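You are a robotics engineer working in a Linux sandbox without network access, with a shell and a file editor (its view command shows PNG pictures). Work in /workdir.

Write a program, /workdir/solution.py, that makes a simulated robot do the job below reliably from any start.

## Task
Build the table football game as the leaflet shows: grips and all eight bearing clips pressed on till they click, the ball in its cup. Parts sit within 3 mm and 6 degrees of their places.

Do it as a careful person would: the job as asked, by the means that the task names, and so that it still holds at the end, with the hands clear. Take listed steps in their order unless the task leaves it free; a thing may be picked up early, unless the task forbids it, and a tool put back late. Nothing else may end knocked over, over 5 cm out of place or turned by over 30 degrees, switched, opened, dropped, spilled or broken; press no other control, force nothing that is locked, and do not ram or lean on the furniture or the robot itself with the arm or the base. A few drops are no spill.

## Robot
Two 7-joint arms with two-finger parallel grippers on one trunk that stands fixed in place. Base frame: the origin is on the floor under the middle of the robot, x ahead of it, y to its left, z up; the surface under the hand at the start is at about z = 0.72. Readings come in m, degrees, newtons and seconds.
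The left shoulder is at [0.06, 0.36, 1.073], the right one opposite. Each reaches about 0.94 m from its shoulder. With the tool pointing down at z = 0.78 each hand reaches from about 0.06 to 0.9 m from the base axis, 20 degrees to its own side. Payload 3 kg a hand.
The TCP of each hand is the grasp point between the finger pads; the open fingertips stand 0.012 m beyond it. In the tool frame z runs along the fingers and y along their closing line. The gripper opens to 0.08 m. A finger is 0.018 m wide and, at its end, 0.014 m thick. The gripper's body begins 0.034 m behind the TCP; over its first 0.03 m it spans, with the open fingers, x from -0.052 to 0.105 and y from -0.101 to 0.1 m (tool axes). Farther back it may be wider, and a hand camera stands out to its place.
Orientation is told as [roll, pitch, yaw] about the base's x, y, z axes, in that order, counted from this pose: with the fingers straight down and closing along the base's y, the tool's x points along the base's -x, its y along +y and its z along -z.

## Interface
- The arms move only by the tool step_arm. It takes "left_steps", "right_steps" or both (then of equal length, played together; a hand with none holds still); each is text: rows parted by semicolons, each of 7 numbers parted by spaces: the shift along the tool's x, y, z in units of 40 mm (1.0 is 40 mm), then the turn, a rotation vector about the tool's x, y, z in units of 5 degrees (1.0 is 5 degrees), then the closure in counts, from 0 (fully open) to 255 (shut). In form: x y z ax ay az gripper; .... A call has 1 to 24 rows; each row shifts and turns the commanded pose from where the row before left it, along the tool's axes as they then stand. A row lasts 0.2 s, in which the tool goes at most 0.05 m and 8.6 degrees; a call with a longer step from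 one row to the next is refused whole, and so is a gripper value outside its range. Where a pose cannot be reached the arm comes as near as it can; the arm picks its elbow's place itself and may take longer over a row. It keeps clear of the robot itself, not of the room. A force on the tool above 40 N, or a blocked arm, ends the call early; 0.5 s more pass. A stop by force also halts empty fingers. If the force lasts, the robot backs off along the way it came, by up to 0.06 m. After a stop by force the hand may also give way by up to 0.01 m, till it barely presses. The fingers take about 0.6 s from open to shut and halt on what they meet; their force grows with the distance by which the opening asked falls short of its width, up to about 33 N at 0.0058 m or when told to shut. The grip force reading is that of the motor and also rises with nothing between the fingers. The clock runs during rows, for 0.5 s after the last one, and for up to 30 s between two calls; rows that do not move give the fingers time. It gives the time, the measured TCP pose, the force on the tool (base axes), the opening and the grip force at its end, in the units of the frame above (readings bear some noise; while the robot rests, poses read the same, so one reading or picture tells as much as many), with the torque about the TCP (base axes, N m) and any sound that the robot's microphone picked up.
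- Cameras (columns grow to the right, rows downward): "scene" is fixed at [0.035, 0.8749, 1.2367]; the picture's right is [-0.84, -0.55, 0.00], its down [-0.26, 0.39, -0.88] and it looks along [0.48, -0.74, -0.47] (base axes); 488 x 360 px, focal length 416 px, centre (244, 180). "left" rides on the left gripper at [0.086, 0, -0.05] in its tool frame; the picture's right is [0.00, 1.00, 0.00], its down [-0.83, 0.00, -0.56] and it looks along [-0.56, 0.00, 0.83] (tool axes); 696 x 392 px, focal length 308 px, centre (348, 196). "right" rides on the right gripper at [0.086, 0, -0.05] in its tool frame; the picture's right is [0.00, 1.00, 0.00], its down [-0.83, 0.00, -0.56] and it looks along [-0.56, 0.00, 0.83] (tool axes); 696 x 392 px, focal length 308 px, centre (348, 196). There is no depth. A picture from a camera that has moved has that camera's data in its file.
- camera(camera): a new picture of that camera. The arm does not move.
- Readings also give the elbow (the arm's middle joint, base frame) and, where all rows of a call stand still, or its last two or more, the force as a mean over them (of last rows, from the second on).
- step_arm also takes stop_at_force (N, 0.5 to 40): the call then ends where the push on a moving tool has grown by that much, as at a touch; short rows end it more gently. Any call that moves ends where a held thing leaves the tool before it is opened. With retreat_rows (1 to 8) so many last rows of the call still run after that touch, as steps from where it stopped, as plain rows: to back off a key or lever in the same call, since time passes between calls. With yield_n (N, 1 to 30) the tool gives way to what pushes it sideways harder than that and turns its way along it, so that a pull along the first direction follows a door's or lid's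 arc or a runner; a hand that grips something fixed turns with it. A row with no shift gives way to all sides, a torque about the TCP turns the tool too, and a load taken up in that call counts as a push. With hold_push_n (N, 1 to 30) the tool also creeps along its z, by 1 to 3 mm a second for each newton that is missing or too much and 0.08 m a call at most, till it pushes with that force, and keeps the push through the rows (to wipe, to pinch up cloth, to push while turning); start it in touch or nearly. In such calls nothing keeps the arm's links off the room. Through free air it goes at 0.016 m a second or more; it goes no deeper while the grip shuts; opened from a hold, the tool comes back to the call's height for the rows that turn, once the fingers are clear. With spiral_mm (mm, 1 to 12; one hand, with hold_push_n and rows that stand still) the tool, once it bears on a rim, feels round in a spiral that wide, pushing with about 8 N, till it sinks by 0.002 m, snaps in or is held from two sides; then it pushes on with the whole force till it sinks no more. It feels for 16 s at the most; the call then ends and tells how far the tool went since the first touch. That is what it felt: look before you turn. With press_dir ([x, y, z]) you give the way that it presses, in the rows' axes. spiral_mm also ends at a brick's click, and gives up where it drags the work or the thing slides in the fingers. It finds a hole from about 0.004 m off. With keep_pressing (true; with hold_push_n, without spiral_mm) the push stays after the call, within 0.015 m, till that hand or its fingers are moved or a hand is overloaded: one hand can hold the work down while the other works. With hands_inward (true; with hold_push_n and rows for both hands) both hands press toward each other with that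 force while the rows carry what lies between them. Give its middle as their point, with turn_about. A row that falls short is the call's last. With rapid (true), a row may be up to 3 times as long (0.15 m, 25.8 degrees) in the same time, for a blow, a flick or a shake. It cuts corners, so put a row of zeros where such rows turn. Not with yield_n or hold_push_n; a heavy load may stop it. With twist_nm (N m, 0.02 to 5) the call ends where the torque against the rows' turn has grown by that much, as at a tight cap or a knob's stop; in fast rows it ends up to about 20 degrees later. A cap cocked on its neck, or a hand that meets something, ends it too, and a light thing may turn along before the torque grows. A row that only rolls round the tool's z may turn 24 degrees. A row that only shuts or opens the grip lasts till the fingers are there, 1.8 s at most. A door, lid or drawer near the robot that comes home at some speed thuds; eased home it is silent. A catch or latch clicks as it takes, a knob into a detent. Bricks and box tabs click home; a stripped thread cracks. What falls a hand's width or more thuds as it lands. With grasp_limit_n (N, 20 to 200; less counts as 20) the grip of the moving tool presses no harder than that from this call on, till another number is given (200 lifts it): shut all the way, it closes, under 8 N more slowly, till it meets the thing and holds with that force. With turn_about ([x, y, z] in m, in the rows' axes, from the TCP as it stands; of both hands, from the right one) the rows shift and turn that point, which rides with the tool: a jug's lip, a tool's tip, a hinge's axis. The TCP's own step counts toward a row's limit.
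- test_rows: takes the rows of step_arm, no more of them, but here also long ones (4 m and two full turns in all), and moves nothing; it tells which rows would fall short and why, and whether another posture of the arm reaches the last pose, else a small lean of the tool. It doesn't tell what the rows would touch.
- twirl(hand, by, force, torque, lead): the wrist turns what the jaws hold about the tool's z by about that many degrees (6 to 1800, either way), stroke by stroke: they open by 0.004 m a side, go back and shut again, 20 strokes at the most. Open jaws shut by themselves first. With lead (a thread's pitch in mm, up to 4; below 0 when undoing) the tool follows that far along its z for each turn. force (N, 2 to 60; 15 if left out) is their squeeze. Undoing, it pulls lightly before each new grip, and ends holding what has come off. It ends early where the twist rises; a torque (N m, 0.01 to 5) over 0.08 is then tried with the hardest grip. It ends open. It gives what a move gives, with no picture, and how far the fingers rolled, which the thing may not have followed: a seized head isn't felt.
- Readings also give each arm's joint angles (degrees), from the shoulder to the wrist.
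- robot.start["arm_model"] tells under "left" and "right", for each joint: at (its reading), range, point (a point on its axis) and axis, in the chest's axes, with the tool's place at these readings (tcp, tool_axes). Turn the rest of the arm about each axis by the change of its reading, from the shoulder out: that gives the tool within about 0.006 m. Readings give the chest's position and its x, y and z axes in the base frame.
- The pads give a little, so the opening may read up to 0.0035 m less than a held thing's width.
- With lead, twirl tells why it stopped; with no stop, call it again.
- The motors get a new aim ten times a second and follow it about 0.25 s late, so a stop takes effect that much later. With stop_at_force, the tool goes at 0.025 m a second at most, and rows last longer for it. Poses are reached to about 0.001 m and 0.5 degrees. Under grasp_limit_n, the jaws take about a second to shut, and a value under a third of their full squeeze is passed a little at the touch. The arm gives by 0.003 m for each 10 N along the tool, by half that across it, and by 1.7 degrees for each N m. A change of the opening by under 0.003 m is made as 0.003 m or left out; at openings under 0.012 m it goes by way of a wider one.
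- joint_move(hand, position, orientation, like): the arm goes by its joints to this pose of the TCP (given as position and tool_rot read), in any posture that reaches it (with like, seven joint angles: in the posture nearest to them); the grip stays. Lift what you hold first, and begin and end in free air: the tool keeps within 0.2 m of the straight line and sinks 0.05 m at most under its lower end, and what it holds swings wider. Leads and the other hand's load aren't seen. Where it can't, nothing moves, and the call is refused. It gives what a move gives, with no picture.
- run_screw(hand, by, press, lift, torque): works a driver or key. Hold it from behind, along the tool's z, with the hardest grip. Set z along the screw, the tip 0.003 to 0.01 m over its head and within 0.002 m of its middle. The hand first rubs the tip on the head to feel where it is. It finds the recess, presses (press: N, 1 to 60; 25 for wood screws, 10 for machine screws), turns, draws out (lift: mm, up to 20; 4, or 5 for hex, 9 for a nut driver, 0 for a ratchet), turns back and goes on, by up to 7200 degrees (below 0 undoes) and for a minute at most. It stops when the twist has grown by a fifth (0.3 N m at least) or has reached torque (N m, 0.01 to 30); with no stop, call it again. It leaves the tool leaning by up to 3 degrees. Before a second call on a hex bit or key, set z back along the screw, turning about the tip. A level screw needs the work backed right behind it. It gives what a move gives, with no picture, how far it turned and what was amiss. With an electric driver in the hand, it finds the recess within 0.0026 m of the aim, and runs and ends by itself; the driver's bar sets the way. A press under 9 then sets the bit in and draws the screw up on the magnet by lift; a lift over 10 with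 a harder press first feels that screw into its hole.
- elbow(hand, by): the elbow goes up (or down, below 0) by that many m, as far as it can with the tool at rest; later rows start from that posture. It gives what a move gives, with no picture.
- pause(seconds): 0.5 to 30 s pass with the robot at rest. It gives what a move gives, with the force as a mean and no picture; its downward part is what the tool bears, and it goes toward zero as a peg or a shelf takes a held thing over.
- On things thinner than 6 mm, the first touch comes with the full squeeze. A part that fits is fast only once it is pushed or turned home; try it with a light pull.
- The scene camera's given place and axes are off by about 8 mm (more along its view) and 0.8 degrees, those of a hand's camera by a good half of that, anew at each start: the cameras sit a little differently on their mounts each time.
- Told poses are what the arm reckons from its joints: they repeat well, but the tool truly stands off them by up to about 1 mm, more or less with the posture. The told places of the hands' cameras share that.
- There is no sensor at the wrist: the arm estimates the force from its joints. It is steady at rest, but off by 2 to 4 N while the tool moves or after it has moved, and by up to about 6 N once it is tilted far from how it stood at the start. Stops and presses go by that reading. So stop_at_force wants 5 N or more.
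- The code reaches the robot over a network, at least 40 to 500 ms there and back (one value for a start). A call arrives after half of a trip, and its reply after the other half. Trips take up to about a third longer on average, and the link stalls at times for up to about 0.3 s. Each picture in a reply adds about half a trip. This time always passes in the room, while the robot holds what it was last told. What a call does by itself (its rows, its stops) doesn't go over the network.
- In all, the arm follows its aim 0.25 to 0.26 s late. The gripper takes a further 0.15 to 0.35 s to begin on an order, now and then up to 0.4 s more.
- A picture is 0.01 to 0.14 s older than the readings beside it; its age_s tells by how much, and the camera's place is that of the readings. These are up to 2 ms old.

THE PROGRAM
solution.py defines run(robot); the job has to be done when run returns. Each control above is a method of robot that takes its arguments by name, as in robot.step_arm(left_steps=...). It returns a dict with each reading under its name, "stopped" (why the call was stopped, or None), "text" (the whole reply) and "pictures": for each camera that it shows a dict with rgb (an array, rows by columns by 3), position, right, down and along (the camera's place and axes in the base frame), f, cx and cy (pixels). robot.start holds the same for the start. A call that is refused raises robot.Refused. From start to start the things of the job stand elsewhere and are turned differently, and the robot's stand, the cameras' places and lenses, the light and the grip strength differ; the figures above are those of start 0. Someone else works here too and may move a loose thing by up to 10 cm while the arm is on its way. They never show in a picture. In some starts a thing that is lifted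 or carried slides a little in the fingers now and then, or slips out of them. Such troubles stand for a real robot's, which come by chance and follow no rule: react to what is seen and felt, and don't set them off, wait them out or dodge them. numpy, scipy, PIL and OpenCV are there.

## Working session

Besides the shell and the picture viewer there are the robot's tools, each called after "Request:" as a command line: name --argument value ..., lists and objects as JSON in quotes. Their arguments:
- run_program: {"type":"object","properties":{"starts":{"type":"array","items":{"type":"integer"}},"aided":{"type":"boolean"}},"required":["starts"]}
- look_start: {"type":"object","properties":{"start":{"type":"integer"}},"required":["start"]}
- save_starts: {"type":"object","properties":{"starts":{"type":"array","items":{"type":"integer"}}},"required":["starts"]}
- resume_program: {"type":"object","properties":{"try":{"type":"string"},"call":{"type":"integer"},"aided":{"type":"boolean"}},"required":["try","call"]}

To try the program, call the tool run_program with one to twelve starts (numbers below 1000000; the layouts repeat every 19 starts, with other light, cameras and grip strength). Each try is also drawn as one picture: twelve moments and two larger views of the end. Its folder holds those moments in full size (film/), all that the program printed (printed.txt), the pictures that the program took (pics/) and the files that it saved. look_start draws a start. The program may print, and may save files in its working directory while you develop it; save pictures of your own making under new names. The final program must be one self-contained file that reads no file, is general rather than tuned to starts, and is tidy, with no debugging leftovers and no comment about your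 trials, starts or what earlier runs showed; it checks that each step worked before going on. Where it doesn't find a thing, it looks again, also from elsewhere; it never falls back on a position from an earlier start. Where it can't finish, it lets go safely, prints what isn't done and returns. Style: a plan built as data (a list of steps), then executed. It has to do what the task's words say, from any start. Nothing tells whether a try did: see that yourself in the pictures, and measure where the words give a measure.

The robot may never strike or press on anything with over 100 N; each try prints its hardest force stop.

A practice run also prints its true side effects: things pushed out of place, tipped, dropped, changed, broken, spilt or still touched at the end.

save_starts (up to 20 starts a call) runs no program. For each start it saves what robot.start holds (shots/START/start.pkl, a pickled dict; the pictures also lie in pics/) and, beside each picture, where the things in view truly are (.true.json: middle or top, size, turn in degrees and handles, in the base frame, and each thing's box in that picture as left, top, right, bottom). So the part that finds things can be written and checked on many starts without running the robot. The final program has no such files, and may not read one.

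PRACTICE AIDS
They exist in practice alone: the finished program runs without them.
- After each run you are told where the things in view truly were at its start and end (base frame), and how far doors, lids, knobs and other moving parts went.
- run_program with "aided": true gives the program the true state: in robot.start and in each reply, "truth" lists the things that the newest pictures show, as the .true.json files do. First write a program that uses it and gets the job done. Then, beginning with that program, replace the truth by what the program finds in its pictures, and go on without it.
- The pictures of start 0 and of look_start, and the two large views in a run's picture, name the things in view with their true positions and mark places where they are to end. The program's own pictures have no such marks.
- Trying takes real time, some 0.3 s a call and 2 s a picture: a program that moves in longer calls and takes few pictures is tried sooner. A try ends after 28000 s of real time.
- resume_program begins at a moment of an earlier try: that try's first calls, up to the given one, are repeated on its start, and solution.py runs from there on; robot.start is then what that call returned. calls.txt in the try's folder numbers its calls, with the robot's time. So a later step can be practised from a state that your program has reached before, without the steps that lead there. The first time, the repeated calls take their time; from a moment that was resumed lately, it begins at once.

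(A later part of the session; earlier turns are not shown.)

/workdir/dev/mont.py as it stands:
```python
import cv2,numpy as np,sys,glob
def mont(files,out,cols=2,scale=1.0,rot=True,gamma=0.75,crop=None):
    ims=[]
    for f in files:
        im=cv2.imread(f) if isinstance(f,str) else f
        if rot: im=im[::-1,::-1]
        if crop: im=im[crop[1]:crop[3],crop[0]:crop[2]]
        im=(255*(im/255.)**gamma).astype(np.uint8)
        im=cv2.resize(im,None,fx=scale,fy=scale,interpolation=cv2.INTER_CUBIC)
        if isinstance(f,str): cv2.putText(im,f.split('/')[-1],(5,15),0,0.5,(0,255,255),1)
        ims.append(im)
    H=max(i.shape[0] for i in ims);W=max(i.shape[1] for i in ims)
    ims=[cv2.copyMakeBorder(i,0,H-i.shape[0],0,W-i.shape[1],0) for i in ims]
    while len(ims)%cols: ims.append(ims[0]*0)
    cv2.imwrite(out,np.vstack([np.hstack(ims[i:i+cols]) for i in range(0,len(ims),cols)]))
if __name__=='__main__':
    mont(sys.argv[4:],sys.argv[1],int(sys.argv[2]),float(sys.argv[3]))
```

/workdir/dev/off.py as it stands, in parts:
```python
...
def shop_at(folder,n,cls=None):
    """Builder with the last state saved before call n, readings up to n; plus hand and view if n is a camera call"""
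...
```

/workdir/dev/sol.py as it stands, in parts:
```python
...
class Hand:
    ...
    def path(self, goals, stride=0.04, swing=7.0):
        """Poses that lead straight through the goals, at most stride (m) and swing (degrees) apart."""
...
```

Request:
run_program --starts '[202,206,212,203,200,204,209,211,214,216]' --aided true

```text
start 202: the program ran to its end; ended at 4360 s after 2598 calls; force stops 0; side effects: none; picture: runs/033_start202/film.png
truly, at the start (base frame, m): table football frame middle [0.447, 0.027, 0.763], turned 89.0 degrees; keeper rod middle [0.54, -0.338, 0.763], turned 90.0 degrees; striker rod middle [0.6, -0.338, 0.763], turned -90.0 degrees; red goal middle [0.66, -0.024, 0.744], turned 97.0 degrees; striker rod middle [0.54, 0.358, 0.763], turned 90.0 degrees; keeper rod middle [0.6, 0.358, 0.763], turned -90.0 degrees; blue goal middle [0.309, 0.296, 0.744], turned -79.0 degrees; game ball middle [0.477, 0.205, 0.73], turned -53.0 degrees; rod grip middle [0.32, -0.273, 0.73], turned 131.0 degrees; rod grip middle [0.488, -0.315, 0.73], turned 174.0 degrees; bearing clip middle [0.534, -0.137, 0.729], turned -58.0 degrees; bearing clip middle [0.43, -0.122, 0.729], turned -153.0 degrees; bearing clip middle [0.371, -0.14, 0.729], turned 70.0 degrees; bearing clip middle [0.355, -0.358, 0.729], turned -97.0 degrees; rod grip middle [0.46, 0.455, 0.73], turned -50.0 degrees; bearing clip middle [0.35, 0.477, 0.729], turned 11.0 degrees
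truly, at the end (base frame, m): table football frame middle [0.51, 0.025, 0.763], turned 88.0 degrees; keeper rod middle [0.611, 0.039, 0.771], turned 178.0 degrees; striker rod middle [0.478, 0.044, 0.771], turned -2.0 degrees; red goal middle [0.662, 0.023, 0.757], turned -92.0 degrees; striker rod middle [0.543, 0.017, 0.771], turned 178.0 degrees; keeper rod middle [0.41, 0.02, 0.771], turned -2.0 degrees; blue goal middle [0.359, 0.034, 0.757], turned 88.0 degrees; game ball middle [0.559, 0.636, 0.73], turned -21.0 degrees; rod grip middle [0.617, 0.177, 0.782], turned -2.0 degrees; bearing clip middle [0.541, -0.063, 0.796], turned -92.0 degrees; bearing clip middle [0.473, -0.061, 0.796], turned -92.0 degrees; bearing clip middle [0.614, 0.116, 0.796], turned 88.0 degrees; bearing clip middle [0.414, 0.124, 0.796], turned -92.0 degrees; rod grip middle [0.539, -0.122, 0.782], turned -2.0 degrees; rod grip middle [0.405, -0.119, 0.782], turned -2.0 degrees; bearing clip middle [0.607, -0.066, 0.796], turned -92.0 degrees
make room: the left arm was stopped: stopped (left hand): the held thing left the tool; the commanded pose is now the measured one
press clip on the blue striker rod at the wall without the cup: the left arm was stopped: stopped (left hand): the held thing left the tool; the commanded pose is now the measured one
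SHOVE [64. 64.]
place ball: no ball is to be seen
place ball: no ball is to be seen
place ball: no ball is to be seen
place ball: no ball is to be seen
place ball: no ball is to be seen
place ball: no ball is to be seen
GAVE UP at 22 place ball
calls 2598 t 4360 cpu 767 real 3795

start 206: the program ran to its end; ended at 1560 s after 935 calls; force stops 0; side effects: none; picture: runs/033_start206/film.png
truly, at the start (base frame, m): table football frame middle [0.545, -0.003, 0.763], turned -102.0 degrees; keeper rod middle [0.59, -0.388, 0.763], turned 90.0 degrees; striker rod middle [0.65, -0.388, 0.763], turned -90.0 degrees; red goal middle [0.361, -0.436, 0.744], turned 130.0 degrees; striker rod middle [0.59, 0.308, 0.763], turned 90.0 degrees; keeper rod middle [0.65, 0.308, 0.763], turned -90.0 degrees; blue goal middle [0.387, 0.201, 0.744], turned 2.0 degrees; game ball middle [0.465, 0.455, 0.73], turned 139.0 degrees; rod grip middle [0.536, -0.282, 0.73], turned 164.0 degrees; rod grip middle [0.537, -0.42, 0.73], turned 173.0 degrees; bearing clip middle [0.376, -0.186, 0.729], turned 137.0 degrees; bearing clip middle [0.451, -0.227, 0.729], turned -36.0 degrees; bearing clip middle [0.433, -0.408, 0.729], turned -121.0 degrees; bearing clip middle [0.564, -0.208, 0.729], turned -156.0 degrees; rod grip middle [0.542, 0.227, 0.73], turned -46.0 degrees; rod grip middle [0.504, 0.354, 0.73], turned -32.0 degrees
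truly, at the end (base frame, m): table football frame middle [0.54, 0.0, 0.763], turned -101.0 degrees; keeper rod middle [0.439, 0.003, 0.771], turned -11.0 degrees; striker rod middle [0.569, -0.024, 0.771], turned 167.0 degrees; red goal middle [0.39, 0.026, 0.757], turned 79.0 degrees; striker rod middle [0.509, 0.016, 0.771], turned -11.0 degrees; keeper rod middle [0.64, -0.011, 0.771], turned 169.0 degrees; blue goal middle [0.688, -0.033, 0.757], turned -101.0 degrees; game ball middle [0.557, 0.085, 0.811], turned -53.0 degrees; rod grip middle [0.411, -0.133, 0.782], turned -11.0 degrees; rod grip middle [0.542, -0.161, 0.782], turned -11.0 degrees; bearing clip middle [0.423, -0.074, 0.796], turned 79.0 degrees; bearing clip middle [0.655, 0.066, 0.796], turned -101.0 degrees; bearing clip middle [0.488, -0.086, 0.796], turned 79.0 degrees; bearing clip middle [0.62, -0.112, 0.796], turned -101.0 degrees; bearing clip middle [0.459, 0.105, 0.796], turned -102.0 degrees; bearing clip middle [0.524, 0.092, 0.796], turned -102.0 degrees
press clip on the red striker rod at the cup's wall: the fingers did not shut on the clip as they should
press clip on the blue keeper rod at the wall without the cup: the right arm was stopped: stopped (right hand): the held thing left the tool; the commanded pose is now the measured one
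SHOVE [ 0. 70.]
built
calls 935 t 1560 cpu 221 real 1751

start 212: the program ran to its end; ended at 1610 s after 984 calls; force stops 0; side effects: none; picture: runs/033_start212/film.png
truly, at the start (base frame, m): table football frame middle [0.583, -0.048, 0.763], turned -96.0 degrees; keeper rod middle [0.64, -0.438, 0.763], turned 90.0 degrees; striker rod middle [0.7, -0.438, 0.763], turned -90.0 degrees; red goal middle [0.477, -0.498, 0.744], turned 109.0 degrees; striker rod middle [0.64, 0.258, 0.763], turned 90.0 degrees; keeper rod middle [0.7, 0.258, 0.763], turned -90.0 degrees; blue goal middle [0.568, 0.13, 0.744], turned -12.0 degrees; game ball middle [0.424, 0.195, 0.73], turned -159.0 degrees; rod grip middle [0.461, -0.275, 0.73], turned 140.0 degrees; rod grip middle [0.524, -0.406, 0.73], turned 132.0 degrees; bearing clip middle [0.546, -0.26, 0.729], turned 42.0 degrees; bearing clip middle [0.506, -0.308, 0.729], turned -12.0 degrees; bearing clip middle [0.386, -0.351, 0.729], turned -89.0 degrees; bearing clip middle [0.542, -0.204, 0.729], turned -84.0 degrees; rod grip middle [0.492, 0.191, 0.73], turned -37.0 degrees; rod grip middle [0.6, 0.263, 0.73], turned -45.0 degrees
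truly, at the end (base frame, m): table football frame middle [0.582, -0.055, 0.763], turned -96.0 degrees; keeper rod middle [0.481, -0.061, 0.771], turned -6.0 degrees; striker rod middle [0.614, -0.076, 0.771], turned 169.0 degrees; red goal middle [0.431, -0.042, 0.757], turned 84.0 degrees; striker rod middle [0.549, -0.043, 0.771], turned 178.0 degrees; keeper rod middle [0.683, -0.056, 0.771], turned -6.0 degrees; blue goal middle [0.733, -0.073, 0.757], turned -96.0 degrees; game ball middle [0.591, 0.032, 0.811], turned -73.0 degrees; rod grip middle [0.466, -0.199, 0.782], turned 174.0 degrees; rod grip middle [0.6, -0.214, 0.782], turned 174.0 degrees; bearing clip middle [0.473, -0.138, 0.796], turned 84.0 degrees; bearing clip middle [0.691, 0.022, 0.796], turned -96.0 degrees; bearing clip middle [0.607, -0.152, 0.796], turned -96.0 degrees; bearing clip middle [0.539, -0.145, 0.796], turned -96.0 degrees; rod grip middle [0.563, 0.096, 0.782], turned -37.0 degrees; rod grip middle [0.697, 0.082, 0.782], turned 174.0 degrees
make room: the fingers did not shut on the grip as they should
SHOVE [ 0. 55.]
press red grip on the red keeper rod: the left arm was stopped: stopped (left hand): the held thing left the tool; the commanded pose is now the measured one
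press blue grip on the blue keeper rod: the grip does not go in
built
calls 984 t 1610 cpu 189 real 2154

start 203: the program ran to its end; ended at 1440 s after 942 calls; force stops 0; side effects: none; picture: runs/033_start203/film.png
truly, at the start (base frame, m): table football frame middle [0.639, 0.001, 0.763], turned -87.0 degrees; keeper rod middle [0.69, -0.338, 0.763], turned 90.0 degrees; striker rod middle [0.75, -0.338, 0.763], turned -90.0 degrees; red goal middle [0.821, -0.154, 0.744], turned 100.0 degrees; striker rod middle [0.69, 0.358, 0.763], turned 90.0 degrees; keeper rod middle [0.75, 0.358, 0.763], turned -90.0 degrees; blue goal middle [0.678, 0.165, 0.744], turned 161.0 degrees; game ball middle [0.59, 0.485, 0.73], turned -80.0 degrees; rod grip middle [0.561, -0.239, 0.73], turned 172.0 degrees; rod grip middle [0.62, -0.36, 0.73], turned 159.0 degrees; bearing clip middle [0.568, -0.147, 0.729], turned 164.0 degrees; bearing clip middle [0.731, -0.154, 0.729], turned 84.0 degrees; bearing clip middle [0.426, -0.252, 0.729], turned 16.0 degrees; bearing clip middle [0.457, -0.15, 0.729], turned -129.0 degrees; rod grip middle [0.569, 0.331, 0.73], turned -66.0 degrees; rod grip middle [0.502, 0.306, 0.73], turned -41.0 degrees
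truly, at the end (base frame, m): table football frame middle [0.64, -0.003, 0.763], turned -88.0 degrees; keeper rod middle [0.541, -0.024, 0.771], turned 2.0 degrees; striker rod middle [0.674, -0.019, 0.771], turned 3.0 degrees; red goal middle [0.489, -0.012, 0.757], turned 92.0 degrees; striker rod middle [0.606, 0.004, 0.771], turned -175.0 degrees; keeper rod middle [0.74, 0.01, 0.771], turned -178.0 degrees; blue goal middle [0.792, 0.001, 0.757], turned -88.0 degrees; game ball middle [0.636, 0.084, 0.811], turned 146.0 degrees; rod grip middle [0.546, -0.163, 0.782], turned 4.0 degrees; rod grip middle [0.68, -0.158, 0.782], turned 3.0 degrees; bearing clip middle [0.544, -0.102, 0.796], turned 93.0 degrees; bearing clip middle [0.678, -0.096, 0.796], turned 92.0 degrees; bearing clip middle [0.744, -0.093, 0.796], turned 93.0 degrees; bearing clip middle [0.61, -0.099, 0.796], turned -87.0 degrees; rod grip middle [0.734, 0.149, 0.782], turned -177.0 degrees; rod grip middle [0.6, 0.143, 0.782], turned -177.0 degrees
SHOVE [ -0. -70.]
built
calls 942 t 1440 cpu 185 real 2002

start 200: the program ran to its end; ended at 1571 s after 846 calls; force stops 0; side effects: none; picture: runs/033_start200/film.png
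truly, at the start (base frame, m): table football frame middle [0.548, -0.055, 0.763], turned -86.0 degrees; keeper rod middle [0.59, -0.388, 0.763], turned 90.0 degrees; striker rod middle [0.65, -0.388, 0.763], turned -90.0 degrees; red goal middle [0.438, -0.254, 0.744], turned 177.0 degrees; striker rod middle [0.59, 0.308, 0.763], turned 90.0 degrees; keeper rod middle [0.65, 0.308, 0.763], turned -90.0 degrees; blue goal middle [0.738, 0.201, 0.744], turned -160.0 degrees; game ball middle [0.382, 0.149, 0.73], turned -84.0 degrees; rod grip middle [0.522, -0.345, 0.73], turned 146.0 degrees; bearing clip middle [0.331, -0.138, 0.729], turned -55.0 degrees; bearing clip middle [0.466, -0.204, 0.729], turned 7.0 degrees; bearing clip middle [0.33, -0.208, 0.729], turned 119.0 degrees; bearing clip middle [0.398, -0.449, 0.729], turned 52.0 degrees; rod grip middle [0.479, 0.26, 0.73], turned -44.0 degrees; rod grip middle [0.495, 0.367, 0.73], turned -34.0 degrees; bearing clip middle [0.323, 0.061, 0.729], turned -92.0 degrees
truly, at the end (base frame, m): table football frame middle [0.548, -0.065, 0.763], turned -86.0 degrees; keeper rod middle [0.449, -0.089, 0.771], turned 4.0 degrees; striker rod middle [0.583, -0.08, 0.771], turned -178.0 degrees; red goal middle [0.397, -0.078, 0.757], turned 94.0 degrees; striker rod middle [0.513, -0.06, 0.771], turned -176.0 degrees; keeper rod middle [0.648, -0.05, 0.771], turned -176.0 degrees; blue goal middle [0.7, -0.059, 0.757], turned -86.0 degrees; game ball middle [0.543, 0.022, 0.811], turned 10.0 degrees; rod grip middle [0.592, -0.219, 0.782], turned -177.0 degrees; rod grip middle [0.458, -0.228, 0.782], turned -176.0 degrees; bearing clip middle [0.642, 0.028, 0.796], turned 94.0 degrees; bearing clip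 middle [0.521, -0.162, 0.796], turned 94.0 degrees; bearing clip middle [0.455, -0.166, 0.796], turned 94.0 degrees; bearing clip middle [0.588, -0.157, 0.796], turned 94.0 degrees; rod grip middle [0.505, 0.079, 0.782], turned 3.0 degrees; rod grip middle [0.639, 0.089, 0.782], turned 4.0 degrees
press clip on the blue keeper rod at the cup's wall: the fingers did not shut on the clip as they should
SHOVE [ -0. -55.]
built
calls 846 t 1571 cpu 179 real 2064

start 204: the program ran to its end; ended at 1380 s after 864 calls; force stops 0; side effects: none; picture: runs/033_start204/film.png
truly, at the start (base frame, m): table football frame middle [0.606, -0.079, 0.763], turned -91.0 degrees; keeper rod middle [0.69, -0.438, 0.763], turned 90.0 degrees; striker rod middle [0.75, -0.438, 0.763], turned -90.0 degrees; red goal middle [0.739, -0.236, 0.744], turned 3.0 degrees; striker rod middle [0.69, 0.258, 0.763], turned 90.0 degrees; keeper rod middle [0.75, 0.258, 0.763], turned -90.0 degrees; blue goal middle [0.549, 0.093, 0.744], turned 164.0 degrees; game ball middle [0.458, 0.189, 0.73], turned -148.0 degrees; rod grip middle [0.601, -0.396, 0.73], turned 177.0 degrees; rod grip middle [0.527, -0.513, 0.73], turned 122.0 degrees; bearing clip middle [0.818, -0.266, 0.729], turned 90.0 degrees; bearing clip middle [0.484, -0.277, 0.729], turned -170.0 degrees; bearing clip middle [0.652, -0.256, 0.729], turned -72.0 degrees; bearing clip middle [0.58, -0.458, 0.729], turned 142.0 degrees; rod grip middle [0.625, 0.216, 0.73], turned -47.0 degrees; rod grip middle [0.569, 0.176, 0.73], turned -44.0 degrees
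truly, at the end (base frame, m): table football frame middle [0.651, -0.119, 0.763], turned -91.0 degrees; keeper rod middle [0.55, -0.135, 0.771], turned -1.0 degrees; striker rod middle [0.685, -0.138, 0.771], turned -1.0 degrees; red goal middle [0.499, -0.12, 0.757], turned 89.0 degrees; striker rod middle [0.617, -0.109, 0.771], turned -1.0 degrees; keeper rod middle [0.751, -0.112, 0.771], turned 179.0 degrees; blue goal middle [0.802, -0.124, 0.757], turned -91.0 degrees; game ball middle [0.652, -0.031, 0.811], turned 76.0 degrees; rod grip middle [0.682, -0.277, 0.782], turned 178.0 degrees; rod grip middle [0.548, -0.274, 0.782], turned -1.0 degrees; bearing clip middle [0.686, -0.032, 0.796], turned -92.0 degrees; bearing clip middle [0.549, -0.212, 0.796], turned 89.0 degrees; bearing clip middle [0.615, -0.213, 0.796], turned 89.0 degrees; bearing clip middle [0.683, -0.214, 0.796], turned -91.0 degrees; rod grip middle [0.619, 0.03, 0.782], turned -1.0 degrees; rod grip middle [0.753, 0.027, 0.782], turned -1.0 degrees
SHOVE [ 49. -49.]
built
calls 864 t 1380 cpu 166 real 1929

start 209: the program ran to its end; ended at 1646 s after 922 calls; force stops 0; side effects: none; picture: runs/033_start209/film.png
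truly, at the start (base frame, m): table football frame middle [0.498, 0.045, 0.763], turned -91.0 degrees; keeper rod middle [0.54, -0.338, 0.763], turned 90.0 degrees; striker rod middle [0.6, -0.338, 0.763], turned -90.0 degrees; red goal middle [0.587, -0.154, 0.744], turned 88.0 degrees; striker rod middle [0.54, 0.358, 0.763], turned 90.0 degrees; keeper rod middle [0.6, 0.358, 0.763], turned -90.0 degrees; blue goal middle [0.39, 0.344, 0.744], turned 151.0 degrees; game ball middle [0.695, 0.374, 0.73], turned 124.0 degrees; rod grip middle [0.448, -0.315, 0.73], turned 137.0 degrees; rod grip middle [0.32, -0.267, 0.73], turned 157.0 degrees; bearing clip middle [0.428, -0.203, 0.729], turned -38.0 degrees; bearing clip middle [0.482, -0.132, 0.729], turned 164.0 degrees; bearing clip middle [0.396, -0.283, 0.729], turned -104.0 degrees; bearing clip middle [0.489, -0.389, 0.729], turned -61.0 degrees; rod grip middle [0.453, 0.271, 0.73], turned -61.0 degrees; rod grip middle [0.427, 0.448, 0.73], turned -55.0 degrees
truly, at the end (base frame, m): table football frame middle [0.509, 0.032, 0.763], turned -90.0 degrees; keeper rod middle [0.409, 0.017, 0.771], turned 0.0 degrees; striker rod middle [0.543, 0.016, 0.771], turned 180.0 degrees; red goal middle [0.358, 0.03, 0.757], turned 90.0 degrees; striker rod middle [0.476, 0.043, 0.771], turned 180.0 degrees; keeper rod middle [0.609, 0.042, 0.771], turned 0.0 degrees; blue goal middle [0.662, 0.029, 0.757], turned -90.0 degrees; game ball middle [0.509, 0.119, 0.811], turned -146.0 degrees; rod grip middle [0.408, -0.122, 0.782], turned 180.0 degrees; rod grip middle [0.543, -0.123, 0.782], turned 179.0 degrees; bearing clip middle [0.543, 0.12, 0.796], turned 90.0 degrees; bearing clip middle [0.609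, -0.062, 0.796], turned -90.0 degrees; bearing clip middle [0.409, -0.062, 0.796], turned -90.0 degrees; bearing clip middle [0.475, -0.062, 0.796], turned 90.0 degrees; rod grip middle [0.609, 0.181, 0.782], turned 0.0 degrees; rod grip middle [0.476, 0.182, 0.782], turned -180.0 degrees
make room: the fingers did not shut on the clip as they should
lower blue goal: the right hand fell short by 1 mm (stopped in row 3 (right hand): the held thing left the tool; the commanded pose is now the measured one)
SHOVE [ 0. 70.]
built
calls 922 t 1646 cpu 231 real 2172

start 211: the program ran to its end; ended at 1509 s after 923 calls; force stops 0; side effects: none; picture: runs/033_start211/film.png
truly, at the start (base frame, m): table football frame middle [0.565, -0.027, 0.763], turned -93.0 degrees; keeper rod middle [0.64, -0.388, 0.763], turned 90.0 degrees; striker rod middle [0.7, -0.388, 0.763], turned -90.0 degrees; red goal middle [0.756, -0.321, 0.744], turned -44.0 degrees; striker rod middle [0.64, 0.308, 0.763], turned 90.0 degrees; keeper rod middle [0.7, 0.308, 0.763], turned -90.0 degrees; blue goal middle [0.566, 0.136, 0.744], turned 26.0 degrees; game ball middle [0.581, 0.328, 0.73], turned -62.0 degrees; rod grip middle [0.411, -0.298, 0.73], turned 170.0 degrees; rod grip middle [0.517, -0.374, 0.73], turned -175.0 degrees; bearing clip middle [0.548, -0.183, 0.729], turned 38.0 degrees; bearing clip middle [0.485, -0.442, 0.729], turned 73.0 degrees; bearing clip middle [0.62, -0.204, 0.729], turned 124.0 degrees; bearing clip middle [0.473, -0.503, 0.729], turned -123.0 degrees; rod grip middle [0.52, 0.284, 0.73], turned -51.0 degrees; rod grip middle [0.446, 0.226, 0.73], turned -37.0 degrees
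truly, at the end (base frame, m): table football frame middle [0.564, -0.011, 0.763], turned -93.0 degrees; keeper rod middle [0.463, -0.021, 0.771], turned -3.0 degrees; striker rod middle [0.597, -0.03, 0.771], turned 78.0 degrees; red goal middle [0.413, -0.006, 0.757], turned 87.0 degrees; striker rod middle [0.531, 0.0, 0.771], turned -69.0 degrees; keeper rod middle [0.665, -0.007, 0.771], turned 177.0 degrees; blue goal middle [0.716, -0.022, 0.757], turned -93.0 degrees; game ball middle [0.568, 0.077, 0.811], turned 116.0 degrees; rod grip middle [0.456, -0.16, 0.782], turned -3.0 degrees; rod grip middle [0.59, -0.169, 0.782], turned 177.0 degrees; bearing clip middle [0.459, -0.1, 0.796], turned -93.0 degrees; bearing clip middle [0.593, -0.107, 0.796], turned 87.0 degrees; bearing clip middle [0.525, -0.103, 0.796], turned -93.0 degrees; bearing clip middle [0.659, -0.11, 0.796], turned -93.0 degrees; rod grip middle [0.672, 0.132, 0.782], turned 177.0 degrees; rod grip middle [0.538, 0.139, 0.782], turned -3.0 degrees
make room: the fingers did not shut on the clip as they should
SHOVE [ 0. 55.]
straighten rods: the rod does not stay as it is set
built
calls 923 t 1509 cpu 189 real 1949

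start 214: the program ran to its end; ended at 1250 s after 801 calls; force stops 0; side effects: none; picture: runs/033_start214/film.png
truly, at the start (base frame, m): table football frame middle [0.552, -0.037, 0.763], turned -88.0 degrees; keeper rod middle [0.59, -0.388, 0.763], turned 90.0 degrees; striker rod middle [0.65, -0.388, 0.763], turned -90.0 degrees; red goal middle [0.467, -0.23, 0.744], turned 116.0 degrees; striker rod middle [0.59, 0.308, 0.763], turned 90.0 degrees; keeper rod middle [0.65, 0.308, 0.763], turned -90.0 degrees; blue goal middle [0.385, 0.413, 0.744], turned 12.0 degrees; game ball middle [0.442, 0.175, 0.73], turned 157.0 degrees; rod grip middle [0.449, -0.381, 0.73], turned 156.0 degrees; rod grip middle [0.405, -0.378, 0.73], turned 137.0 degrees; bearing clip middle [0.699, -0.256, 0.729], turned 142.0 degrees; bearing clip middle [0.717, -0.174, 0.729], turned 75.0 degrees; bearing clip middle [0.507, -0.425, 0.729], turned 86.0 degrees; bearing clip middle [0.495, -0.338, 0.729], turned 92.0 degrees; rod grip middle [0.495, 0.244, 0.73], turned -42.0 degrees; rod grip middle [0.544, 0.255, 0.73], turned -31.0 degrees
truly, at the end (base frame, m): table football frame middle [0.552, -0.051, 0.763], turned -89.0 degrees; keeper rod middle [0.453, -0.07, 0.771], turned 1.0 degrees; striker rod middle [0.587, -0.069, 0.771], turned -180.0 degrees; red goal middle [0.401, -0.056, 0.757], turned 91.0 degrees; striker rod middle [0.518, -0.043, 0.771], turned -2.0 degrees; keeper rod middle [0.652, -0.041, 0.771], turned 1.0 degrees; blue goal middle [0.704, -0.053, 0.757], turned -89.0 degrees; game ball middle [0.551, 0.036, 0.811], turned 160.0 degrees; rod grip middle [0.588, -0.208, 0.782], turned 180.0 degrees; rod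 grip middle [0.454, -0.209, 0.782], turned -179.0 degrees; bearing clip middle [0.453, -0.147, 0.796], turned -89.0 degrees; bearing clip middle [0.651, 0.037, 0.796], turned 91.0 degrees; bearing clip middle [0.587, -0.145, 0.796], turned -90.0 degrees; bearing clip middle [0.519, -0.146, 0.796], turned 90.0 degrees; rod grip middle [0.517, 0.096, 0.782], turned 1.0 degrees; rod grip middle [0.65, 0.098, 0.782], turned -179.0 degrees
SHOVE [ -0. -55.]
built
calls 801 t 1250 cpu 169 real 1792

start 216: the program ran to its end; ended at 1432 s after 911 calls; force stops 0; side effects: none; picture: runs/033_start216/film.png
truly, at the start (base frame, m): table football frame middle [0.62, 0.064, 0.763], turned -90.0 degrees; keeper rod middle [0.69, -0.288, 0.763], turned 90.0 degrees; striker rod middle [0.75, -0.288, 0.763], turned -90.0 degrees; red goal middle [0.548, -0.154, 0.744], turned 155.0 degrees; striker rod middle [0.69, 0.408, 0.763], turned 90.0 degrees; keeper rod middle [0.75, 0.408, 0.763], turned -90.0 degrees; blue goal middle [0.606, 0.28, 0.744], turned -41.0 degrees; game ball middle [0.518, 0.298, 0.73], turned -121.0 degrees; rod grip middle [0.613, -0.252, 0.73], turned 128.0 degrees; rod grip middle [0.526, -0.295, 0.73], turned 174.0 degrees; bearing clip middle [0.583, -0.074, 0.729], turned -14.0 degrees; bearing clip middle [0.48, -0.225, 0.729], turned 143.0 degrees; bearing clip middle [0.455, -0.28, 0.729], turned -124.0 degrees; bearing clip middle [0.64, -0.405, 0.729], turned 48.0 degrees; rod grip middle [0.527, 0.395, 0.73], turned -45.0 degrees; rod grip middle [0.466, 0.368, 0.73], turned -32.0 degrees
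truly, at the end (base frame, m): table football frame middle [0.599, -0.007, 0.763], turned -91.0 degrees; keeper rod middle [0.499, -0.022, 0.771], turned -1.0 degrees; striker rod middle [0.633, -0.025, 0.771], turned 175.0 degrees; red goal middle [0.448, -0.007, 0.757], turned 89.0 degrees; striker rod middle [0.566, 0.003, 0.771], turned -164.0 degrees; keeper rod middle [0.7, 0.001, 0.771], turned 179.0 degrees; blue goal middle [0.751, -0.012, 0.757], turned -91.0 degrees; game ball middle [0.601, 0.08, 0.811], turned 13.0 degrees; rod grip middle [0.631, -0.164, 0.782], turned 1.0 degrees; rod grip middle [0.496, -0.161, 0.782], turned -1.0 degrees; bearing clip middle [0.7, 0.079, 0.796], turned 89.0 degrees; bearing clip middle [0.498, -0.1, 0.796], turned 89.0 degrees; bearing clip middle [0.632, -0.102, 0.796], turned -91.0 degrees; rod grip middle [0.702, 0.14, 0.782], turned -1.0 degrees; rod grip middle [0.568, 0.142, 0.782], turned 179.0 degrees; bearing clip middle [0.566, 0.081, 0.796], turned 89.0 degrees
press clip on the blue keeper rod at the cup's wall: the fingers did not shut on the clip as they should
SHOVE [ -0. -70.]
press red grip on the red keeper rod: the right arm was stopped: stopped (right hand): the held thing left the tool; the commanded pose is now the measured one
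built
calls 911 t 1432 cpu 176 real 1994
```

```bash
cd /workdir; f=runs/033_start202/trace.txt; grep -n "ball" $f | cut -c1-200 | head -30; for s in 200 216 206; do echo "== $s"; grep -B9 -A1 "TROUBLE.*did not shut" runs/033_start$s/trace.txt | cut -c1-190; done
```

```text
46:   # noted rgrip:0.55@421,725(no) rgoal:0.94@660,-25 rgrip:0.91@319,-272 rgrip:0.94@488,-315 rgrip:0.56@636,-776(no) bgoal:0.91@310,295 bgrip:0.91@453,319 bgrip:0.91@460,455 clip:0.90@301,202 clip:
94:   # take left  ball [0.476, 0.2044, 0.7299] grasp [-0.57, -2.94, 5.6] 0.815 11.0
99:   # inspect ball 0.97 0 [0.24, 1.04, 0.0, -0.0, 0.0, -38.39]
104:   # load ball [0.98, 0.37, 0.98, 0.33, 0.13] 98 w18.6 [-1.43, -0.43, -0.0] true[-0.5, -0.3, 0.1] tilt0
106:   # set down ball [0.41, 0.39, 0.7299] 90.0
115:   # inspect ball 0.97 0 [0.3763, -0.0083, 0.0, -0.0, 0.0, -0.6005]
165:   # gone ball [0.41, 0.3904, 0.7299] 0.0
185:   # examined ('ball', '') [0.4449, 0.1873, 0.7299] 0 4 -> [0.4459, 0.1872, 0.7299] 0 0.7891 inf | game ball true[1.1, -0.2, 0.1] tilt96 h28
263:   # take left  ball [0.4459, 0.1872, 0.7299] grasp [0.07, 0.36, 6.61] 0.72 11.0
268:   # inspect ball 0.98 inf [0.58, 0.97, 0.0, -0.0, 0.0, -20.36]
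273:   # load ball [0.91, 0.25, 0.91, 0.1, 0.12] 89 w18.6 [-0.9517, -0.2561, -0.0] true[-0.3, -1.2, 0.1] tilt96
275:   # set down ball [0.46, 0.43, 0.7299] 90.0
284:   # inspect ball 0.95 inf [0.38, -0.44, 0.0, -0.0, 0.0, -18.24]
801:   # gone ball [0.4637, 0.4266, 0.7299] 0.0684
823:   # noted ball:0.84@560,635(no)
1555:   ## STEP 22 place ball cpu210 real2030
1602:   # examined ('ball', '') [0.8854, 0.1965, 0.7299] 0 0 ->
1639:   # noted ball:0.94@560,635(no)
1658:   # noted ball:0.59@-36,375(no)
1677:   # noted ball:0.91@560,636(no)
1746:   # examined ('ball', '') [0.5315, 0.0272, 0.7299] 0 4 ->
1797:   # noted ball:0.93@559,635(no)
1818:   # noted ball:0.82@559,633(no)
1839:   # noted ball:0.89@560,635(no)
1850:   # TROUBLE place ball no ball is to be seen
1914:   # noted ball:0.62@885,196(no)
1975:   # noted ball:0.58@-36,376(no)
1996:   # noted ball:0.94@560,636(no)
2103:   # noted ball:0.92@560,635(no)
2124:   # noted ball:0.81@559,633(no)
== 200
   # take left  clip [0.331, -0.1372, 0.72] grasp [-0.62, 0.0, 17.61] 0.48 0.0
342 step_arm  t661.8 l p[576.8, 35.2, 870.1] r[-0.1, 11.8, 3.7] F[-0.8, -0.4, 1.5] w80.0 
343 joint_move  t665.1 l p[330.5, -137.9, 870.0] r[0.1, 11.9, -144.7] F[0.4, 1.4, 1.2] w80.0 
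344 step_arm  t666.8 l p[330.3, -137.6, 829.0] r[0.1, 11.9, -144.7] F[-0.8, -0.1, 1.5] w80.0 
345 camera left
   # inspect clip 0.93 0 [0.3411, 0.943, -0.0, -0.0, -0.0, -0.3237]
346 step_arm  t669.2 l p[329.7, -136.8, 829.0] r[0.1, 11.9, -144.7] F[0.0, 0.1, 1.4] w31.0 
347 step_arm {'stop_at_force': 8} t673.7 l p[330.3, -137.0, 737.6] r[0.1, 11.9, -144.7] F[-0.3, -0.1, 2.5] w31.0 
348 step_arm  t675.2 l p[330.4, -137.0, 737.8] r[0.1, 11.9, -144.7] F[-0.3, -0.2, 2.5] w11.0 
   # TROUBLE press clip on the blue keeper rod at the cup's wall the fingers did not shut on the clip as they should
349 step_arm  t676.7 l p[330.4, -137.0, 737.8] r[0.1, 11.9, -144.7] F[-0.3, -0.1, 2.5] w19.0 
== 216
   # take left  clip [0.7881, 0.5373, 0.72] grasp [0.62, 0.0, 17.61] 0.48 0.0
345 step_arm  t565.6 l p[652.6, 151.1, 870.2] r[-0.1, -0.4, 0.0] F[-0.6, 0.6, 0.1] w79.9 
346 joint_move  t568.7 l p[788.5, 537.2, 870.2] r[-0.1, 12.0, 107.8] F[0.0, 0.2, -0.6] w79.9 
347 step_arm  t570.9 l p[787.8, 538.0, 828.7] r[-0.1, 12.0, 107.8] F[-0.7, 0.3, -0.5] w79.9 
348 camera left
   # inspect clip 0.73 0 [-0.37, -0.76, -0.0, 0.0, -0.0, 6.15]
349 step_arm  t572.8 l p[788.7, 538.1, 829.1] r[-0.1, 12.1, 108.3] F[0.0, 0.4, -2.0] w31.0 
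350 step_arm {'stop_at_force': 8} t577.0 l p[788.7, 538.3, 738.1] r[-0.1, 12.1, 108.3] F[-0.8, 0.3, 0.3] w31.0 
351 step_arm  t578.3 l p[788.7, 538.4, 738.0] r[-0.1, 12.1, 108.3] F[-0.7, 0.3, 0.2] w10.9 
   # TROUBLE press clip on the blue keeper rod at the cup's wall the fingers did not shut on the clip as they should
352 step_arm  t579.3 l p[788.7, 538.4, 738.0] r[-0.1, 12.1, 108.3] F[-0.8, 0.4, 0.2] w19.1 
== 206
361 joint_move  t646.7 l p[400.2, 540.5, 1039.7] r[0.2, 0.1, 0.0] F[0.1, -0.7, -1.7] w30.7 
362 step_arm  t647.9 l p[400.2, 540.0, 1040.1] r[0.2, 0.2, 0.0] F[-0.1, -0.8, -1.4] w30.7 
363 joint_move  t650.9 r p[564.1, -208.6, 869.6] r[0.0, 12.1, -66.4] F[0.7, 0.0, -1.5] w22.3 
364 step_arm  t652.9 r p[564.3, -208.8, 829.1] r[-0.1, 12.1, -66.6] F[0.7, 0.5, 0.5] w79.9 
365 camera right
   # inspect clip 0.96 0 [0.14, -0.19, -0.0, -0.0, -0.0, 6.99]
366 step_arm  t654.7 r p[564.5, -208.7, 829.2] r[0.0, 12.1, -66.1] F[0.5, 1.1, 0.6] w30.4 
367 step_arm {'stop_at_force': 8} t659.0 r p[564.3, -208.7, 737.9] r[0.0, 12.1, -66.1] F[0.9, 0.0, 0.1] w30.4 
368 step_arm  t660.2 r p[564.3, -208.7, 737.8] r[0.0, 12.1, -66.1] F[1.0, 0.0, 0.0] w10.4 
   # TROUBLE press clip on the red striker rod at the cup's wall the fingers did not shut on the clip as they should
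369 step_arm  t661.2 r p[564.3, -208.7, 737.9] r[0.0, 12.1, -66.1] F[1.1, 0.0, 0.0] w18.3 
```

View /workdir/runs/033_start202/film.png

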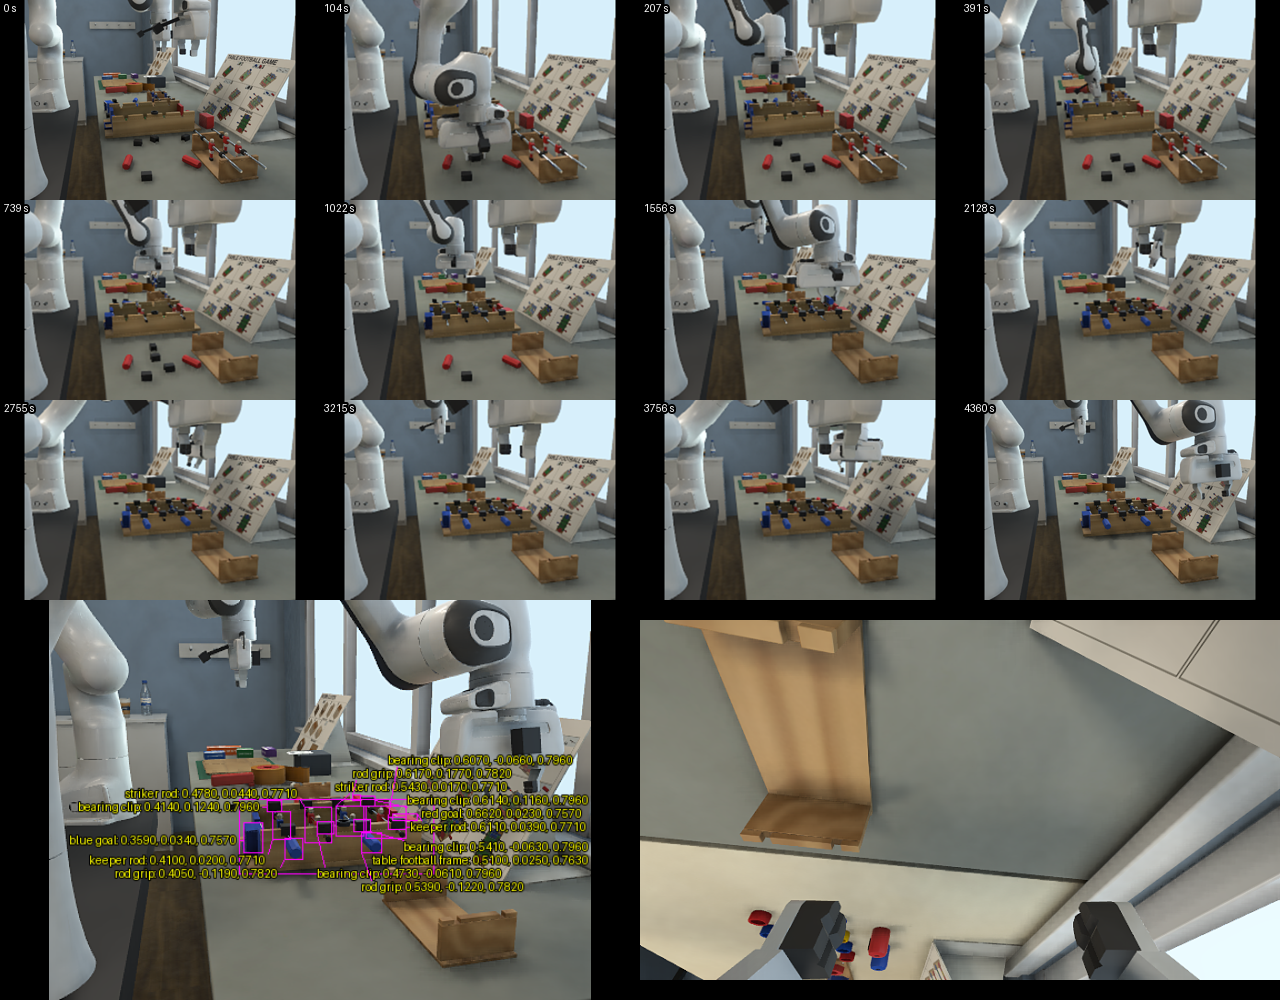

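```bash
cd /workdir; f=runs/033_start202/trace.txt; sed -n '112,166p' $f | grep -v "camera\|# frame" | cut -c1-170 | head -48; echo ...; grep -n "take\|set down\|TROUBLE" $f | awk -F: '$1>284 && $1<830' | cut -c1-130; sed -n 1630,1640p $f | cut -c1-120; ls runs/033_start202 | head -8; ls runs/033_start202/pics | tail -3
```

```text
90 step_arm  t166.0 l p[413.0, 390.2, 735.7] r[0.0, 0.0, -0.2] F[0.3, 0.2, 1.4] w33.5 
91 step_arm  t167.6 l p[412.4, 390.4, 826.3] r[0.0, 0.0, -0.2] F[0.1, -1.9, 0.4] w33.5 
   # inspect ball 0.97 0 [0.3763, -0.0083, 0.0, -0.0, 0.0, -0.6005]
   # take right  clip [0.4274, -0.1223, 0.72] grasp [-1.5, 0.0, 18.39] 1.2 0.0
93 step_arm  t169.9 l p[412.7, 390.3, 869.2] r[-0.1, -0.1, -0.2] F[1.1, 0.1, -0.3] w33.5 
94 joint_move  t171.6 l p[400.0, 540.2, 1040.2] r[-0.1, -0.1, -0.2] F[0.3, 0.1, 0.8] w33.5 
95 step_arm  t172.8 l p[400.2, 540.0, 1040.3] r[0.0, 0.0, -0.2] F[0.2, -0.1, 0.9] w33.5 
96 joint_move  t175.3 r p[427.8, -123.7, 870.4] r[-0.4, 30.0, -64.0] F[-0.6, -2.7, 1.6] w35.7 
97 step_arm  t176.7 r p[428.1, -124.0, 829.5] r[0.0, 29.8, -63.7] F[-1.2, -2.3, 1.8] w80.0 
   # inspect clip 0.98 0 [-0.05, -2.47, 0.0, -0.0, 0.0, 0.25]
99 step_arm  t178.5 r p[430.4, -122.3, 829.9] r[0.0, 29.8, -63.7] F[-1.1, -2.7, 1.2] w29.3 
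100 step_arm {'stop_at_force': 8} t182.7 r p[430.3, -122.7, 737.9] r[0.0, 29.8, -63.7] F[-1.6, -2.6, 2.1] w29.3 
101 step_arm  t183.9 r p[430.5, -122.6, 738.1] r[0.1, 29.8, -63.7] F[-1.5, -2.8, 1.9] w18.6 
   # load clip [0.95, 0.95, 0.95, 0.15, 0.1] 35 w18.6 [0.01, 1.77, 0.0] true[0.2, -0.9, -0.0] tilt0
103 step_arm  t185.4 r p[429.8, -123.0, 833.3] r[0.0, 29.8, -63.7] F[-0.6, -2.5, 0.4] w18.6 
   # set down clip [0.42, -0.33, 0.72] 180.0
104 step_arm  t186.2 r p[429.8, -122.8, 869.7] r[0.0, 29.7, -63.7] F[-0.3, -3.4, 0.2] w18.6 
105 joint_move  t188.3 r p[421.9, -330.7, 870.0] r[0.1, 30.1, -0.2] F[-0.3, -1.9, 1.6] w18.6 
106 step_arm  t189.5 r p[421.5, -330.0, 833.3] r[0.2, 30.0, 0.3] F[0.1, -2.6, -0.5] w18.6 
107 step_arm {'stop_at_force': 8} t193.4 r p[421.7, -330.1, 750.0] r[0.2, 30.0, 0.3] F[-0.3, -1.5, 2.0] w18.6 
108 step_arm {'stop_at_force': 6} t195.1 r p[421.9, -329.9, 738.1] r[0.2, 30.0, 0.3] F[-0.5, 0.5, 0.4] w18.6 stopped in row 5 (right hand): the force on the tool changed 
109 step_arm  t196.2 r p[421.9, -329.8, 738.1] r[0.2, 30.0, 0.3] F[-0.5, 0.3, 0.4] w28.6 
110 step_arm  t197.8 r p[421.4, -329.9, 829.6] r[0.2, 30.0, 0.3] F[-1.7, -3.2, -0.5] w28.6 
   # inspect clip 0.94 0 [-0.4676, -0.2352, -0.0, 0.0, -0.0, -0.7744]
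   # take left  clip [0.4252, 0.2097, 0.72] grasp [0.0, 0.0, 15.5] 0.88 22.0
112 step_arm  t200.0 r p[421.1, -329.8, 870.3] r[0.2, 29.9, 0.3] F[-0.6, -0.6, 1.4] w28.6 
113 joint_move  t202.5 r p[400.5, -539.4, 1040.2] r[0.0, 0.0, 0.0] F[-0.7, -1.7, -0.9] w28.6 
114 step_arm  t204.5 r p[400.6, -540.2, 1040.0] r[0.0, 0.0, 0.0] F[-0.6, -2.3, -1.1] w28.6 
115 joint_move  t206.6 l p[425.1, 209.7, 870.0] r[0.0, -0.1, -102.9] F[0.3, -1.4, 0.0] w33.5 
116 step_arm  t208.0 l p[425.2, 209.8, 827.3] r[-0.2, -0.1, -102.8] F[-0.4, 0.5, 1.0] w79.8 
   # inspect clip 0.91 0 [0.13, 1.61, -0.0, -0.0, -0.0, 8.96]
118 step_arm  t210.0 l p[424.3, 210.4, 827.3] r[-0.2, -0.1, -102.1] F[0.4, -0.4, 1.4] w36.7 
119 step_arm {'stop_at_force': 8} t214.2 l p[423.7, 210.9, 735.1] r[-0.2, -0.1, -102.1] F[-0.4, -0.9, 2.1] w36.7 
120 step_arm  t215.4 l p[423.6, 210.9, 735.1] r[-0.2, -0.1, -102.1] F[-0.4, -1.0, 2.1] w18.6 
   # load clip [0.56, 0.76, 0.16, 0.15, 0.03] 43 w18.6 [-0.89, 2.37, 0.0] true[-0.6, -2.8, -0.0] tilt1
122 step_arm  t216.9 l p[424.4, 211.1, 829.6] r[-0.2, -0.1, -102.1] F[0.5, 0.1, 1.5] w18.6 
   # set down clip [0.47, 0.39, 0.72] 180.0
123 step_arm  t217.7 l p[423.8, 210.9, 869.8] r[-0.2, -0.1, -102.0] F[0.6, -0.1, 0.4] w18.6 
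124 joint_move  t220.5 l p[470.0, 389.0, 869.6] r[0.2, -0.1, -1.0] F[1.2, 0.0, 1.9] w10.7 stopped (left hand): the held thing left the tool; the commanded pose is now the
   # TROUBLE make room the left arm was stopped: stopped (left hand): the held thing left the tool; the commanded pose is now the measured one
125 step_arm  t221.6 l p[470.0, 388.9, 869.6] r[0.2, -0.1, -1.0] F[1.1, -0.1, 1.9] w18.7 
126 joint_move  t224.0 l p[470.0, 402.9, 934.4] r[0.0, 19.0, -90.1] F[-0.3, -2.7, -0.7] w18.7 
127 step_arm  t225.8 l p[470.1, 402.9, 934.3] r[0.0, 19.0, -90.0] F[-0.2, -2.4, -0.7] w79.8 
129 joint_move  t228.3 l p[457.0, 389.2, 934.5] r[0.1, 19.2, 0.1] F[-1.0, 0.7, 0.2] w79.8 
130 step_arm  t229.5 l p[457.0, 389.2, 934.6] r[0.1, 19.1, 0.1] F[-1.0, 0.7, 0.3] w79.8 
   # gone ball [0.41, 0.3904, 0.7299] 0.0
   # fallen options [0.47, 0.47, 0.32, 0.31, 0.31, 0.31, 0.28, 0.25] 31
...
285:   # take left  clip [0.2685, 0.4398, 0.738] grasp [11.97, 0.0, 0.74] 2.74 0.0
297:   # set down clip [0.3861, 0.3339, 0.7372] -45.0
327:   # take left  clip [0.3761, 0.3443, 0.733] grasp [-12.57, -0.0, 16.55] 2.44 0.0
339:   # set down clip [0.41, -0.1419, 0.7227] 90.0
368:   # take right  clip [0.41, -0.1397, 0.72] grasp [-0.0, 0.0, 15.5] 0.0 0.0
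380:   # set down clip [0.41, -0.19, 0.72] 90.0
409:   # take left red goal [0.6602, -0.0246, 0.72] grasp [-8.5, 0.0, 42.0] 0.0 0.0
447:   # take right blue goal [0.308, 0.2972, 0.72] grasp [-8.5, -0.0, 42.0] 0.0 0.0
491:   # take right red keeper [0.5396, -0.3241, 0.7748] grasp [-0.0, 22.0, 5.0] 0.0 0.0
518:   # take right red striker [0.6008, -0.3255, 0.7746] grasp [-0.0, 9.0, 5.0] 0.0 0.0
545:   # take left blue striker [0.5392, 0.3449, 0.7746] grasp [-0.0, 9.0, 5.0] 0.0 0.0
574:   # take left blue keeper [0.5991, 0.3441, 0.7747] grasp [-0.0, 22.0, 5.0] 0.0 0.0
601:   # take right  clip [0.4098, -0.1897, 0.72] grasp [-0.0, 0.0, 16.0] 0.0 0.0
637:   # take right  clip [0.3997, -0.2609, 0.72] grasp [0.62, 0.0, 17.61] 0.48 0.0
678:   # take right  clip [0.4205, -0.3298, 0.72] grasp [-0.52, 0.0, 17.38] 0.4 0.0
711:   # take right  clip [0.3007, 0.2021, 0.72] grasp [0.0, -0.0, 16.0] 0.0 0.0
743:   # take left  clip [0.3996, 0.2802, 0.72] grasp [0.62, 0.0, 17.61] 0.48 0.0
779:   # take left  clip [0.409, 0.4692, 0.72] grasp [-0.0, 0.0, 16.0] 0.0 0.0
793:   # TROUBLE press clip on the blue striker rod at the wall without the cup the left arm was stopped: stopped (left hand): the
824:   # take left  clip [0.455, 0.3941, 0.7294] grasp [0.0, 6.1, 9.0] 0.0 0.0
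1250 joint_move  t1958.2 r p[399.4, -540.3, 1040.1] r[0.4, 0.0, 0.0] F[-1.6, -1.6, 1.4] w80.0 
1251 step_arm  t1959.3 r p[399.6, -540.2, 1040.2] r[0.2, 0.1, 0.0] F[-2.1, -1.3, 1.6] w80.0 
1252 joint_move  t1961.3 l p[510.5, 462.0, 933.7] r[0.0, 19.1, -89.9] F[1.9, -1.2, 1.3] w79.6 
1253 step_arm  t1962.5 l p[510.4, 462.3, 934.1] r[-0.1, 19.1, -90.1] F[2.6, -2.0, 0.9] w79.6 
1254 camera left
1255 joint_move  t1965.0 l p[496.6, 449.1, 934.1] r[0.0, 19.1, 0.2] F[2.7, 0.5, 0.3] w79.6 
1256 step_arm  t1966.2 l p[496.6, 449.2, 934.0] r[0.0, 19.1, 0.0] F[2.6, 0.4, 0.3] w79.6 
1257 camera left
   # noted 
   # noted ball:0.94@560,635(no)
1258 joint_move  t1970.0 l p[399.6, 540.1, 1040.3] r[-0.1, 0.0, 0.1] F[2.7, -1.0, 0.6] w79.6 
calls.txt
film
film.png
pics
printed.txt
rec.pkl
sol_used.py
solution.py
934_left.png
937_left.json
937_left.png
```

```bash
cd /workdir; cat runs/0[23]*/trace.txt | grep -o "[a-z]*:0\.[0-9]*@-\?[0-9]*,-\?[0-9]*(no)" | awk -F'[:@,(]' '$2>=0.72 && $3>250 && $3<1000 {k=$1" "int($3/20)*20" "int($4/20)*20; if($2>m[k])m[k]=$2; n[k]++} END{for(k in m) print k,m[k],n[k]}' | sort -k4 -r | head -30; export OMP_NUM_THREADS=1; python - <<'E'
import sys; sys.path.insert(0,'/workdir/dev')
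from off import *
ims=[]
for n in (1254,1257):
    shop,hand,v=shop_at('033_start202',n); ims.append(v.image[:,:,::-1].astype(np.uint8))
cv2.imwrite('/workdir/tmp/a.png',np.hstack(ims))
E
```

```text
ball 560 620 0.95 20
ball 540 620 0.93 6
rgrip 500 600 0.91 2
clip 300 0 0.89 4
clip 320 0 0.89 2
ball 680 580 0.87 2
rgrip 400 740 0.84 2
rgrip 780 -820 0.83 1
bgrip 580 -740 0.83 1
rgoal 720 -780 0.82 3
ring 420 680 0.82 1
rgrip 620 -840 0.82 1
rgoal 780 -820 0.81 3
ring 760 780 0.80 1
bgrip 580 -840 0.78 4
rgoal 340 660 0.78 2
clip 380 360 0.78 1
rgrip 620 -760 0.76 2
rgoal 720 -820 0.76 2
rack 320 40 0.76 1
clip 360 40 0.76 1
clip 320 -320 0.76 1
clip 320 -260 0.76 1
clip 300 -320 0.76 1
clip 480 80 0.75 7
bgoal 540 80 0.75 5
clip 560 -140 0.75 4
rgoal 680 -120 0.75 2
rgoal 500 660 0.75 2
rgrip 560 700 0.75 1
```

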